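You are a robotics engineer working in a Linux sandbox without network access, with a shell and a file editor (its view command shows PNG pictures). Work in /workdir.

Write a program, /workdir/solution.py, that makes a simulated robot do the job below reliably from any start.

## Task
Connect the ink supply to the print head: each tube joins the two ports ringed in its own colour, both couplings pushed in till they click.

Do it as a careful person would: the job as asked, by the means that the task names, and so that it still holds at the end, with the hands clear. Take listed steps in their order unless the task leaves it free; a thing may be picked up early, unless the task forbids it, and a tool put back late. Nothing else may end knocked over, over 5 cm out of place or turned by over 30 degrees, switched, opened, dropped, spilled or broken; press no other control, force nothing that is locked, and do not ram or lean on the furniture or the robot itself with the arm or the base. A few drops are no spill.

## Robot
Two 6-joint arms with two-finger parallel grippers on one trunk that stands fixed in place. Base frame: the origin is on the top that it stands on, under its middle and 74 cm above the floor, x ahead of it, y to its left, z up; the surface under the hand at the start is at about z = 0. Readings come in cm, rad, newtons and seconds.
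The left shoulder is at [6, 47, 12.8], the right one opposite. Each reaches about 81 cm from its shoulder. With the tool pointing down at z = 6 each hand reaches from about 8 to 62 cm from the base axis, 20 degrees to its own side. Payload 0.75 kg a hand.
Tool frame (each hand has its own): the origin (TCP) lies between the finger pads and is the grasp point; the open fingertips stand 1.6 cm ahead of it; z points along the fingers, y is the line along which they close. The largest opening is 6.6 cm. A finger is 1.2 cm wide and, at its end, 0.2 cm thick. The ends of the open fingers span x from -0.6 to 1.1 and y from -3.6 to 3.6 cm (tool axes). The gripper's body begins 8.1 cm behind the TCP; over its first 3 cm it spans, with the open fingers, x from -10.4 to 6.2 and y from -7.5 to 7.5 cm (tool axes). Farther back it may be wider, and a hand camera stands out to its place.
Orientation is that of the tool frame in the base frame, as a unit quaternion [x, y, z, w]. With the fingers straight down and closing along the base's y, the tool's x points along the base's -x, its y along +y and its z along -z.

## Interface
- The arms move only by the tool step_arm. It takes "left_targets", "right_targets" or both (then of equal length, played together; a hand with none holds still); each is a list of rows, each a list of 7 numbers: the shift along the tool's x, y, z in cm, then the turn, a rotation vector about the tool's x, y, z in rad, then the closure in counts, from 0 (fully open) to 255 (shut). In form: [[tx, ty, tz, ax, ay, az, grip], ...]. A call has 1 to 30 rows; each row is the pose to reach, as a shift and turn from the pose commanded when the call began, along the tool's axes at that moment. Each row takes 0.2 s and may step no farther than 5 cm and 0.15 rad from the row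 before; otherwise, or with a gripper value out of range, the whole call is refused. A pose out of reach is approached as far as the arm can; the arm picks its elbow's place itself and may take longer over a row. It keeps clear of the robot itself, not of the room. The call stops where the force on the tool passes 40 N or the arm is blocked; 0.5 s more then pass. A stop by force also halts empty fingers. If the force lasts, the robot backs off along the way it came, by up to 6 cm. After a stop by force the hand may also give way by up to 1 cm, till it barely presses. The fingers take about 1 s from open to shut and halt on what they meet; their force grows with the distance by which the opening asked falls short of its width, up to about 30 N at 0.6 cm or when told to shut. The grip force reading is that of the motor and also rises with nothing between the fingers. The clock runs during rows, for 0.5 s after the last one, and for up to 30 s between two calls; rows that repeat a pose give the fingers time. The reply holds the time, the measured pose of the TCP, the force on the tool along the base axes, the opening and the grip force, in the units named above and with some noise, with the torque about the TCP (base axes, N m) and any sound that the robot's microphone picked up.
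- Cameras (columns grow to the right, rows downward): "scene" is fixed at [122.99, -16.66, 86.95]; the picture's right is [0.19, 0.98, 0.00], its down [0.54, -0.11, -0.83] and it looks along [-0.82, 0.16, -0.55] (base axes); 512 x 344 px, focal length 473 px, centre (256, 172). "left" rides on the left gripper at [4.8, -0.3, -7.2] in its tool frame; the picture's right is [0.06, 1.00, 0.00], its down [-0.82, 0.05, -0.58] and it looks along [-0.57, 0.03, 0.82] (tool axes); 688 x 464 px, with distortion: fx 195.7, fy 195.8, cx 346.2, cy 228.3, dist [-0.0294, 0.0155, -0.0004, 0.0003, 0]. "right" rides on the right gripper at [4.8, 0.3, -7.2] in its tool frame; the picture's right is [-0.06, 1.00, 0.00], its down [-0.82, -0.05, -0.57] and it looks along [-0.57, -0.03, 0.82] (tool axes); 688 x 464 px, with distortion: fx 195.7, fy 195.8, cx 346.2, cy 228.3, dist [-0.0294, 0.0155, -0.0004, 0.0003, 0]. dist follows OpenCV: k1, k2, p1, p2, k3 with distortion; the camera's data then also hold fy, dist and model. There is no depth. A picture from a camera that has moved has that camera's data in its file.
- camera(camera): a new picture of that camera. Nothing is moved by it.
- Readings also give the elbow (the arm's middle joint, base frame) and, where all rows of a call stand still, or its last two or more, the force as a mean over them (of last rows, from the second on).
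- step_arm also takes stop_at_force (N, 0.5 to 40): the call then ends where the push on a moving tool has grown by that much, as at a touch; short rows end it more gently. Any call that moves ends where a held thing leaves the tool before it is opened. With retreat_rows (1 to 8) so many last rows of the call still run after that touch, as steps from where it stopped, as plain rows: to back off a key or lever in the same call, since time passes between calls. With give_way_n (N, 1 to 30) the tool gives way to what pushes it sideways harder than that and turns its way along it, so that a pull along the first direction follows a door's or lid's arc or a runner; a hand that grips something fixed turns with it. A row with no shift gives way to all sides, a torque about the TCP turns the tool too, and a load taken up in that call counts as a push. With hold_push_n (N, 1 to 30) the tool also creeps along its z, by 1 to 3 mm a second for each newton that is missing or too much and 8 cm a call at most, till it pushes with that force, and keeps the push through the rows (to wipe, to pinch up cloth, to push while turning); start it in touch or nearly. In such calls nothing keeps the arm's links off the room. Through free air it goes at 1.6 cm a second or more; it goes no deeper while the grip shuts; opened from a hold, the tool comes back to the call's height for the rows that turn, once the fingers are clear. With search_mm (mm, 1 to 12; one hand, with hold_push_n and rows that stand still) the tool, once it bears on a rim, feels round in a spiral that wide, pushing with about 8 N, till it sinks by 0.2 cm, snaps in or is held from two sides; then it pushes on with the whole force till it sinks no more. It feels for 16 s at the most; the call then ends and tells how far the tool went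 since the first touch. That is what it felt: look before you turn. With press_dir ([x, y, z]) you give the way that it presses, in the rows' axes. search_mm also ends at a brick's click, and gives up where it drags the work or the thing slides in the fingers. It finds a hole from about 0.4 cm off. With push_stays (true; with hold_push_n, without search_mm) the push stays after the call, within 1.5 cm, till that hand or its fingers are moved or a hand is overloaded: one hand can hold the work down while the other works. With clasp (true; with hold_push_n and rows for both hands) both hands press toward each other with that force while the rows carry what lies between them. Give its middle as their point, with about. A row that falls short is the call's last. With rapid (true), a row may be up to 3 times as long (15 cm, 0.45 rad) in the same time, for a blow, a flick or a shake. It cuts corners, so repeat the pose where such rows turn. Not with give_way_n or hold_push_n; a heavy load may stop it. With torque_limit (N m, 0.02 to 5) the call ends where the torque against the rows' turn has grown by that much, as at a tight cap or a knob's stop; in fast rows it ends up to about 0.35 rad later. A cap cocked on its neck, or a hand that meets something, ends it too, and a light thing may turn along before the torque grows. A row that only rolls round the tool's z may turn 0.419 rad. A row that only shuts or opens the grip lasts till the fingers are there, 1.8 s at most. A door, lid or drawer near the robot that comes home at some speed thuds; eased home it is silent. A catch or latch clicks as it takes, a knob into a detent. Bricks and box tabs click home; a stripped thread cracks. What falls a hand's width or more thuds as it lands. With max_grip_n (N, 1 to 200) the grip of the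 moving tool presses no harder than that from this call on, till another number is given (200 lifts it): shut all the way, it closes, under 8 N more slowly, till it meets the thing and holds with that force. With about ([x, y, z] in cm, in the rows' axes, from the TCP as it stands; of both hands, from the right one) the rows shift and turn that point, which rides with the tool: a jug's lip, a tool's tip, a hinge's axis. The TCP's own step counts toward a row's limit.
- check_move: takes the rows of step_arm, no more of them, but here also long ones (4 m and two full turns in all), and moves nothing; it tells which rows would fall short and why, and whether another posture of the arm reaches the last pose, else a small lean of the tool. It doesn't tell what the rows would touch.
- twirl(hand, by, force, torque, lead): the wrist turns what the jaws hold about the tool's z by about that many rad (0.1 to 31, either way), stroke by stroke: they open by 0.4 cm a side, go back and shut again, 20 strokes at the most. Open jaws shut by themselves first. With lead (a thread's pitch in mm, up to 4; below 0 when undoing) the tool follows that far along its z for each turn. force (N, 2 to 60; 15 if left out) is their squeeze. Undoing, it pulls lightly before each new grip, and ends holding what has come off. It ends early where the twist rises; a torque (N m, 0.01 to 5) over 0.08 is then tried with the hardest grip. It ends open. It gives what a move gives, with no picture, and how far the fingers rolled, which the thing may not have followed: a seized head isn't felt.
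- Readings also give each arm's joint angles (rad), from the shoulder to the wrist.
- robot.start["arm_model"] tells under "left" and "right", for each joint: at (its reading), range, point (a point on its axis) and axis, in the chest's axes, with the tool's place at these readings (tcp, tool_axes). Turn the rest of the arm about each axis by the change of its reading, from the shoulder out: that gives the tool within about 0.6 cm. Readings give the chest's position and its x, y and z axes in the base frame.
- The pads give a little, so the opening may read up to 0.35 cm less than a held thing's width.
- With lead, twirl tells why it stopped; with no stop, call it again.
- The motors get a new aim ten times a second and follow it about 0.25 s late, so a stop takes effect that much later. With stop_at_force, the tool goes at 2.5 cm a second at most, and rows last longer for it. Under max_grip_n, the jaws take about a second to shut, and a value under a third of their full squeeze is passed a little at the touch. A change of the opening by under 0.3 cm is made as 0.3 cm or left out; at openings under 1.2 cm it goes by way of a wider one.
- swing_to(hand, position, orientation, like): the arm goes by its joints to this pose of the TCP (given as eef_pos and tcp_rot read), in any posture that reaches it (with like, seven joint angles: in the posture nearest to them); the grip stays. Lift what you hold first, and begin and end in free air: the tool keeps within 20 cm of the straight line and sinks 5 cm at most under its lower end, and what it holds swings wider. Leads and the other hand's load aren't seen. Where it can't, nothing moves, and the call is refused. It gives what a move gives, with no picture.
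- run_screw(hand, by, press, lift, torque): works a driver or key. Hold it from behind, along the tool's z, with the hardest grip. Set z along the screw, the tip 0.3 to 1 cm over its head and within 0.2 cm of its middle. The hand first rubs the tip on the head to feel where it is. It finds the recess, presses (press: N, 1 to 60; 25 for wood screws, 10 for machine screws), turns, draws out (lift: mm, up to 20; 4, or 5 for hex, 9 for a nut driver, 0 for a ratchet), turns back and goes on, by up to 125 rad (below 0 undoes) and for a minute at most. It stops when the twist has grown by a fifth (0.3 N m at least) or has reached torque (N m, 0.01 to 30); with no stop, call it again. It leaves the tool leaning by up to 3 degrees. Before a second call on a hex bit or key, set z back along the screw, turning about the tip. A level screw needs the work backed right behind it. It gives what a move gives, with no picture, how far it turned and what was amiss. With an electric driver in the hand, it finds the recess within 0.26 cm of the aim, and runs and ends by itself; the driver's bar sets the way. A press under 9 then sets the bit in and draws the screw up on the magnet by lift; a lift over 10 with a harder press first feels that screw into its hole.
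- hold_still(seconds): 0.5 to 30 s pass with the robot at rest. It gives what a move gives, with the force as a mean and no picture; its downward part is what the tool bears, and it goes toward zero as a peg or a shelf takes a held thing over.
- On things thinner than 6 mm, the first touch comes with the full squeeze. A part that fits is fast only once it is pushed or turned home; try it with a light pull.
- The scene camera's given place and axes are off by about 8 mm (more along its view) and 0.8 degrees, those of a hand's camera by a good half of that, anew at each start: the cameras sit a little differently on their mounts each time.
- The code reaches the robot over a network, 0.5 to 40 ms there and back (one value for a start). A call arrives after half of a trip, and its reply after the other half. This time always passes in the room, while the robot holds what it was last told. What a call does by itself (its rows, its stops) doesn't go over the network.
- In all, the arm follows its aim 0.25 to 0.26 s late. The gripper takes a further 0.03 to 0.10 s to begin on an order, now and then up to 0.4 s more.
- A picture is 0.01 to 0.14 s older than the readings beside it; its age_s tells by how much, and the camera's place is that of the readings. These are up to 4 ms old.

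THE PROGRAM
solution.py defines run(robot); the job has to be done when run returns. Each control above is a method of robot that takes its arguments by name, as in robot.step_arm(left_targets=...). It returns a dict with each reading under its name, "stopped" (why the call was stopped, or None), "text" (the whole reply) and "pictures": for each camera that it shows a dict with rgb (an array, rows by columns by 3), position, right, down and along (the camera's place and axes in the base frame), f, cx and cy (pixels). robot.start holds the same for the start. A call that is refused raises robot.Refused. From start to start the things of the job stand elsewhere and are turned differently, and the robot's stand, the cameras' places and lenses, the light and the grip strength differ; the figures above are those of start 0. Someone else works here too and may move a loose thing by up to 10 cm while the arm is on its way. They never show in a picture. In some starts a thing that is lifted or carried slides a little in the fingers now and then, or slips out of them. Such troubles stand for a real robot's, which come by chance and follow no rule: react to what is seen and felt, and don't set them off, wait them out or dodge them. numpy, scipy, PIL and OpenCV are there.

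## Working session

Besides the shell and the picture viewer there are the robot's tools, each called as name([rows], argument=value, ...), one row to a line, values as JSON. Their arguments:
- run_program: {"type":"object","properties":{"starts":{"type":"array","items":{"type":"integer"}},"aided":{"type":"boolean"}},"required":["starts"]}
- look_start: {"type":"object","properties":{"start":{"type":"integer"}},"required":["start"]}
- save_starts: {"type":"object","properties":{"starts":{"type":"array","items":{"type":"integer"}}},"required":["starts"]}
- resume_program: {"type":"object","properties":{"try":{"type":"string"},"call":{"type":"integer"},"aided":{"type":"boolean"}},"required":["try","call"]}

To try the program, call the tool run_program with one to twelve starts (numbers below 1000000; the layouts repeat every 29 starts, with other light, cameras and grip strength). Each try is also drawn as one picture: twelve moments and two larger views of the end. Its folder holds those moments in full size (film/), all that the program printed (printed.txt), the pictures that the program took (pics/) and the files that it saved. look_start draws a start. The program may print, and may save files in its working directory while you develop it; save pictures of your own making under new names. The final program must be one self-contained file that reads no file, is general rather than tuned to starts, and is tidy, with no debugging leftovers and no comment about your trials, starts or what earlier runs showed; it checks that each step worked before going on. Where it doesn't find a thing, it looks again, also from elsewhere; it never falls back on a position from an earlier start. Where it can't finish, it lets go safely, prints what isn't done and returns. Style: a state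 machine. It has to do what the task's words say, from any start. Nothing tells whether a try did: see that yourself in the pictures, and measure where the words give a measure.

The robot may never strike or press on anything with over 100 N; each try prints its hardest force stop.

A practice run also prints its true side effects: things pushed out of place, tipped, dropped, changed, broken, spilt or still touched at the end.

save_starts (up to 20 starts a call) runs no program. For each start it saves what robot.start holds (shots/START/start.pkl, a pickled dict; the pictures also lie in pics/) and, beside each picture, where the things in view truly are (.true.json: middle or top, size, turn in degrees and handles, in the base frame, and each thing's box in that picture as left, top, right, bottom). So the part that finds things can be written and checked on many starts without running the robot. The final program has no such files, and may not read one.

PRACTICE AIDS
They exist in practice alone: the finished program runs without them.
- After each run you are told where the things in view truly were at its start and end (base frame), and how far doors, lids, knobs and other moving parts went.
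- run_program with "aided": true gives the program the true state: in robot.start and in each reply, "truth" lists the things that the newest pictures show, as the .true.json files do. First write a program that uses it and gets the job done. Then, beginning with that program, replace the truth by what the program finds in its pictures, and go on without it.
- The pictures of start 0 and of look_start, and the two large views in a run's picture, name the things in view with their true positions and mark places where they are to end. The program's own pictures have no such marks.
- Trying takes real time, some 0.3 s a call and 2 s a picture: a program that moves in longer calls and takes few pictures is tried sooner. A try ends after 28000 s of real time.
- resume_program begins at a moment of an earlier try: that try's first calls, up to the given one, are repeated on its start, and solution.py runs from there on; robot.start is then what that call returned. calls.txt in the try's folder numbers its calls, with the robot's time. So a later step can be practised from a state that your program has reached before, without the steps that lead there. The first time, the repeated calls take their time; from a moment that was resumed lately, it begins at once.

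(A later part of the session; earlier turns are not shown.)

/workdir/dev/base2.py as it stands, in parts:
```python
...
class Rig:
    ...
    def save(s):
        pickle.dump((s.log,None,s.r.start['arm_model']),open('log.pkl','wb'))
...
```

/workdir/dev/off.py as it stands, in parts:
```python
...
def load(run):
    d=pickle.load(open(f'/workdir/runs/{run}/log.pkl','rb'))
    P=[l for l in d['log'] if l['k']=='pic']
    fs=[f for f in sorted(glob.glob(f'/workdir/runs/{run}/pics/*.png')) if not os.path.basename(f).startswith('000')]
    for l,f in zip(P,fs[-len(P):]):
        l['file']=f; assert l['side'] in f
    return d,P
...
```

View /workdir/start0/pics/000_scene.png

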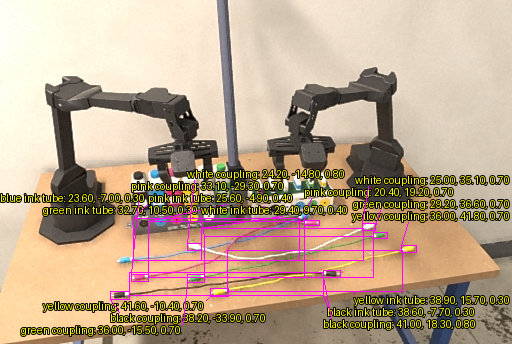

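```bash
cd /workdir && cat > dev/top.py <<'EOF'
import json,sys,numpy as np,cv2
from PIL import Image
def top(s,S=9):
    c=json.load(open(f'/workdir/shots/{s}/pics/000_scene.json'))
    im=np.array(Image.open(f'/workdir/shots/{s}/pics/000_scene.png').convert('RGB'))
    xs=np.arange(12,50,1/S); ys=np.arange(-50,50,1/S)
    X,Y=np.meshgrid(xs,ys,indexing='ij')
    P=np.stack([X,Y,0*X+0.4],-1)-np.array(c['position'])
    u=P@np.array(c['right']);v=P@np.array(c['down']);w=P@np.array(c['along'])
    o=cv2.remap(im,(u/w*c['f']+c['cx']).astype('f4'),(v/w*c['f']+c['cy']).astype('f4'),cv2.INTER_CUBIC)
    cv2.putText(o,str(s),(5,25),0,0.9,(255,0,0),2)
    return o
L=[int(a) for a in sys.argv[1:]]
ims=[top(s) for s in L]
rows=[np.hstack(ims[i:i+2]) for i in range(0,len(ims),2)]
Image.fromarray(np.vstack(rows)).save('/workdir/v/top.png')
EOF
cat shots/0/pics/000_scene.json | head -c 600; python3 dev/top.py 0 1 2 3 4 5 6 7
```

```text
{"position": [122.99, -16.66, 86.95], "right": [0.1902, 0.9817, 0.0], "down": [0.5444, -0.1055, -0.8322], "along": [-0.817, 0.1583, -0.5545], "f": 472.6, "cx": 256.0, "cy": 172.0, "age_s": 0.102}
```

View /workdir/v/top.png

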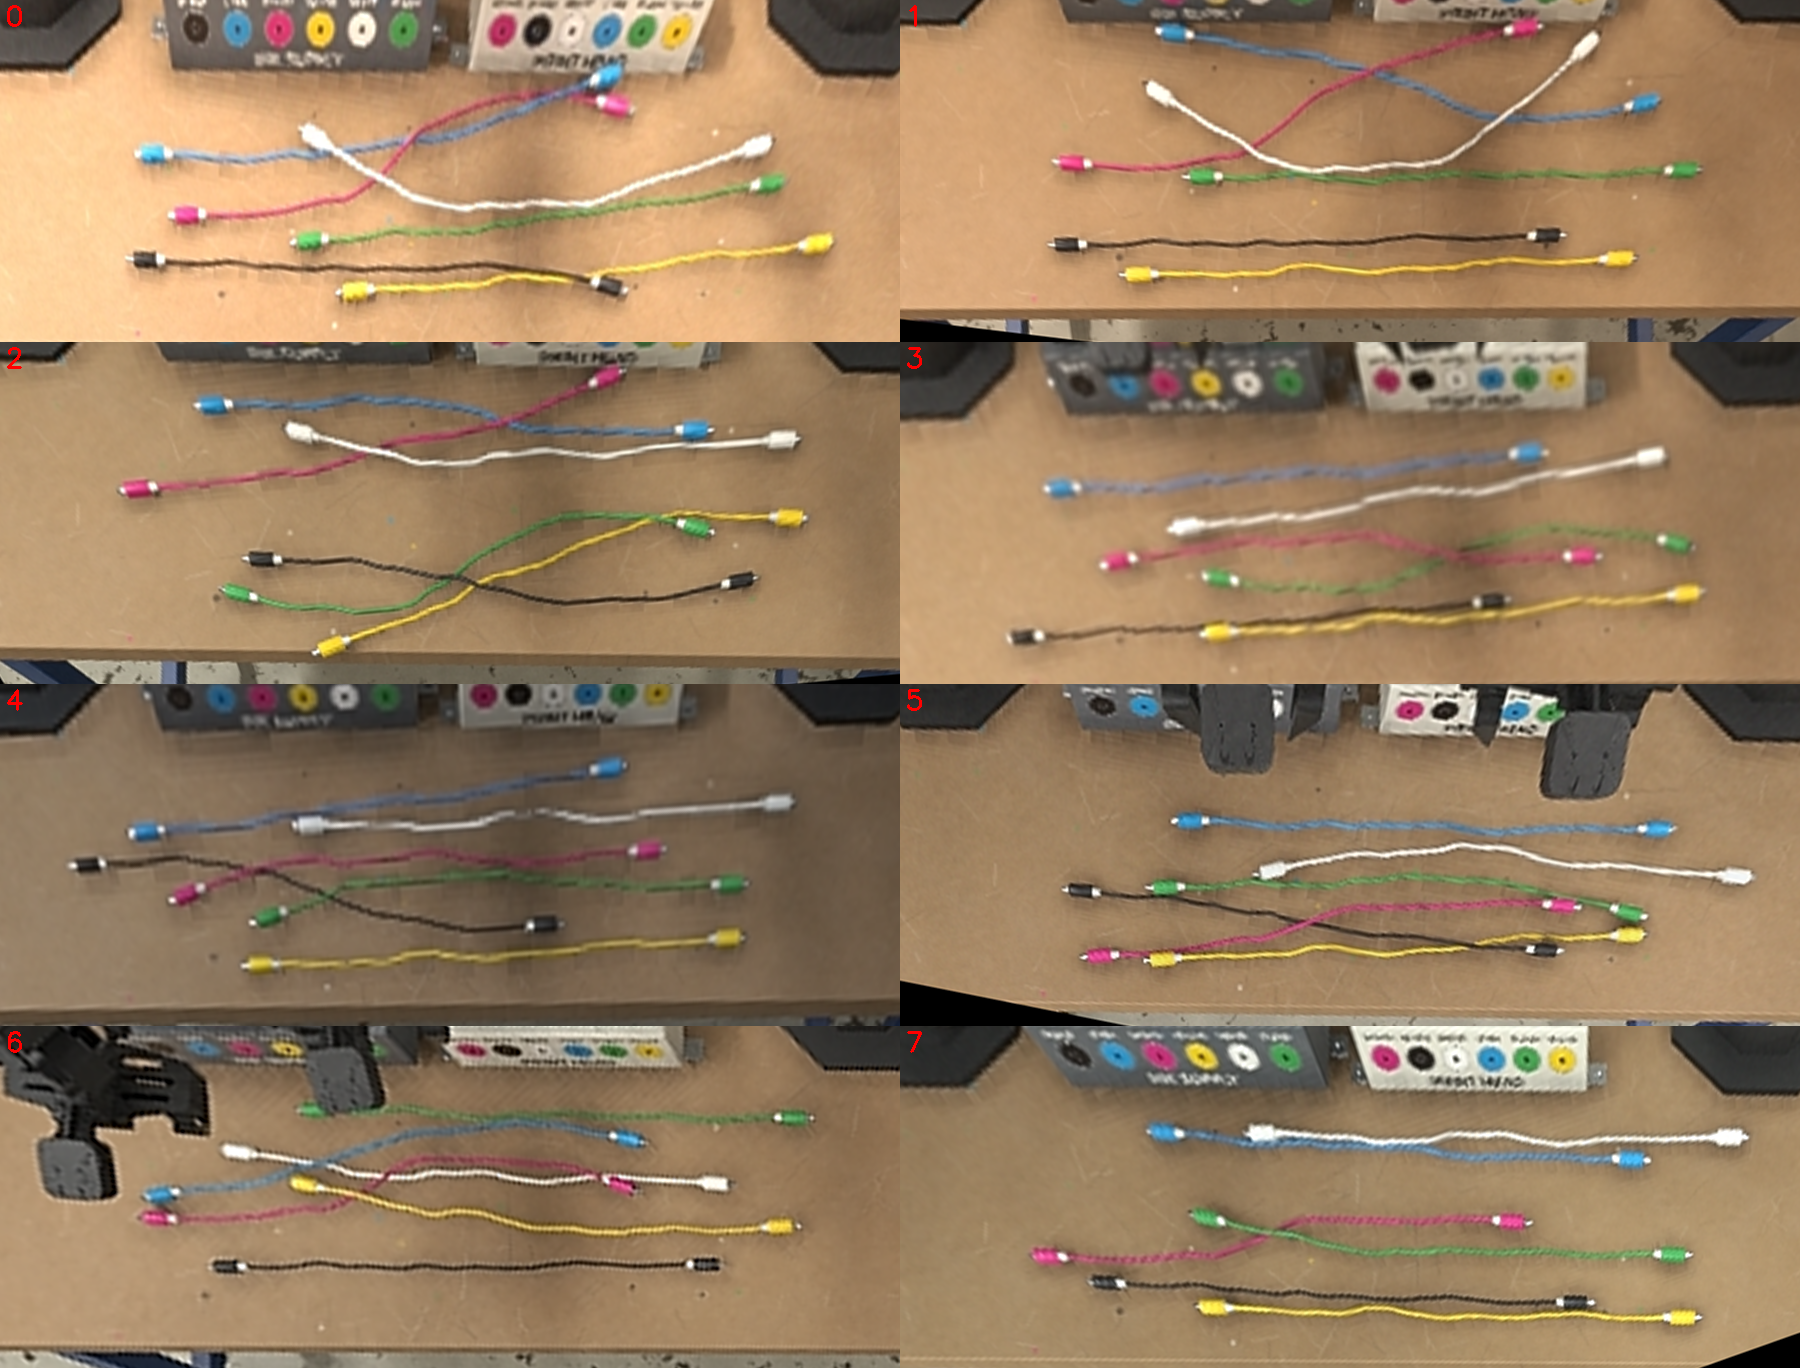

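```bash
cd /workdir && for r in runs/016_* runs/017_*; do echo $r; awk '/STATE/{st=$4" "$5} /calib /{print "  ",$0} /touch /{printf "%s:", substr(st,1,1) substr(st,index(st," ")+1,1); match($0,/touch \[[^]]*\]/); s=substr($0,RSTART+7,RLENGTH-8); n=split(s,a," "); printf "%s ", a[n]} /took/{printf "(%s) ",$5}' $r/notes.txt; echo; done; cat dev/notes.py; python3 - <<'EOF'
import json,numpy as np
E=[]
for s in range(29):
    T={}
    for c in('scene','left','right'):
        for t in json.load(open(f'/workdir/shots/{s}/pics/000_{c}.true.json'))['things']:
            T[t['name']]=t
    for t in T.values():
        if t['name'].endswith('ink tube'):
            k=sorted({tuple(k) for k in t['corners']},key=lambda k:k[1]);E.append([*k[0],*k[-1]])
E=np.array(E);print(np.percentile(E,[0,5,25,50,75,95,100],axis=0).round(1))
EOF
```

```text
runs/016_start34
   [17 22] calib right 8 [ 0.09 -0.02 -0.2  -1.51 -1.53  0.56] [-0.41 -0.08 -0.09] [ 16.83 -16.73  -0.01] 0.74
pr:0.34 (1.25) 
runs/016_start5
   [17 22] calib right 8 [ 0.04  0.07 -0.4  -1.59 -1.52  0.33] [-0.01  0.21 -0.03] [ 16.94 -16.76  -0.  ] 0.66
pr:0.33 (1.25) 
runs/016_start63
   [17 22] calib right 8 [ 0.03  0.23 -0.62 -1.67 -1.55  0.25] [-0.39 -0.73  0.97] [ 17.13 -16.69  -0.  ] 0.80
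pr:0.04 (1.27) 
runs/016_start92
   [17 22] calib right 8 [ 0.03  0.01 -0.53 -1.67 -1.61  0.34] [-0.12 -0.27  0.18] [ 17.1  -16.68  -0.  ] 0.82
pr:0.08 (1.27) 
runs/017_start3
   [17 22] calib 8 [ 0.11  0.55 -0.12 -1.74 -1.44  3.76] [-0.56 -0.11  0.01] [16.66 15.29  0.01] 0.73
   [38 48] calib 8 [-0.04 -0.36  0.22  0.16  0.03 -1.33] [ 0.39  0.03 -0.41] [ 15.91 -16.58   0.  ] 0.75
sl:-0.01 sl:-0.21 (1.24) pl:-0.38 (1.26) sl:-0.38 (1.24) pl:-0.49 (1.26) pr:-0.02 (1.26) pr:0.05 (1.26) pl:-0.42 (1.24) pr:0.13 (1.26) 
runs/017_start34
   [17 22] calib 8 [-0.06  0.26 -0.03  1.54  2.05 -1.04] [ 0.41  0.02 -0.59] [15.03 14.85 -0.  ] 0.79
   [38 47] calib 8 [ 0.07  0.13 -0.38 -1.52 -1.54  0.48] [-0.4  -0.09 -0.13] [ 16.91 -16.71  -0.  ] 0.79
pr:-0.11 (1.25) pl:-0.27 (1.25) pr:0.28 (1.25) pr:0.03 (1.27) pr:-0.11 (1.25) sl:-0.24 (1.25) pl:-0.28 (1.25) pl:-0.35 
runs/017_start4
   [17 21] calib 8 [-0.2   0.3   0.37  4.04 -0.13 -0.99] [-0.29  0.07  0.65] [15.26 14.49 -0.01] 0.68
   [38 46] calib 8 [-0.14 -0.13 -0.52  1.73 -0.1   2.33] [-0.51 -0.18  0.57] [ 16.03 -16.26   0.01] 0.79
sl:-0.26 (1.25) pl:-0.56 (1.28) sr:0.01 (1.25) pr:-0.11 (1.25) pr:-0.05 (1.48) pr:-0.02 (1.25) pr:-0.1 (1.25) pr:-0.14 
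runs/017_start5
   [17 22] calib 8 [-0.09  0.15 -0.42  1.21  2.17 -0.8 ] [ 0.39  0.04 -0.64] [15.27 14.87 -0.01] 0.95
   [38 47] calib 8 [ 0.06  0.03 -0.4  -1.62 -1.57  0.48] [-0.01  0.2  -0.04] [ 16.96 -16.74  -0.  ] 0.57
pr:-0.03 (1.25) pl:-0.1 (1.25) pr:0.35 (1.25) pr:0. (1.25) pl:-0.11 (1.25) pr:0.02 (1.25) pl:-0.09 (1.25) 
import sys,re
# very compact notes: one line per state chain
def show(run,lo=0,hi=1e9):
    out='';last=''
    for l in open(f'/workdir/runs/{run}/notes.txt'):
        m=re.match(r'\[(\d+) (\d+)\] (.*)',l)
        if not m: continue
        n,t,x=int(m[1]),int(m[2]),re.sub(r'\[ +','[',re.sub(r' +',' ',m[3])).replace(' ]',']')
        if not lo<=t<=hi: continue
        w=x.split()
        if w[0]=='STATE':
            if w[1]=='find': out+=f'\n[{n} {t}] {w[2][0].upper()}-{w[3]}'
            elif w[1] not in('choose','push','release','carry','calibrate','make_order'): out+=' >'+w[1]
        elif w[0]=='found': out+=' '+x[6:]
        elif w[0]=='took': out+=f' took({w[1]},{w[2]})'
        elif w[0]=='shove': out+=f' {w[1]}:{w[2]}'+('*' if 'SNAP' in x else '')+('!' if 'stopped' in x else '')
        elif w[0]=='sight':
            k=re.search(r'T (\[[^]]*\] \d+)',x); out+=' sight'+(' '+k[1] if k else '')
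        elif w[0] in('near','edge','row','close','order','touch','held','calib'): pass
        else: out+=' {'+x[:70]+'}'
    print(out)
for r in sys.argv[1].split(','):
    print('=====',r); show(r,*map(float,sys.argv[2:]))
[[ 17.  -38.2   0.7  15.9   8.4   0.7]
 [ 19.4 -33.3   0.7  19.6  14.7   0.7]
 [ 25.2 -28.1   0.7  24.9  19.7   0.7]
 [ 32.8 -20.3   0.7  32.3  27.4   0.7]
 [ 38.  -14.5   0.7  38.5  33.3   0.7]
 [ 43.3 -10.7   0.8  42.1  37.6   0.8]
 [ 46.1  -7.    1.1  44.6  41.4   0.9]]
```

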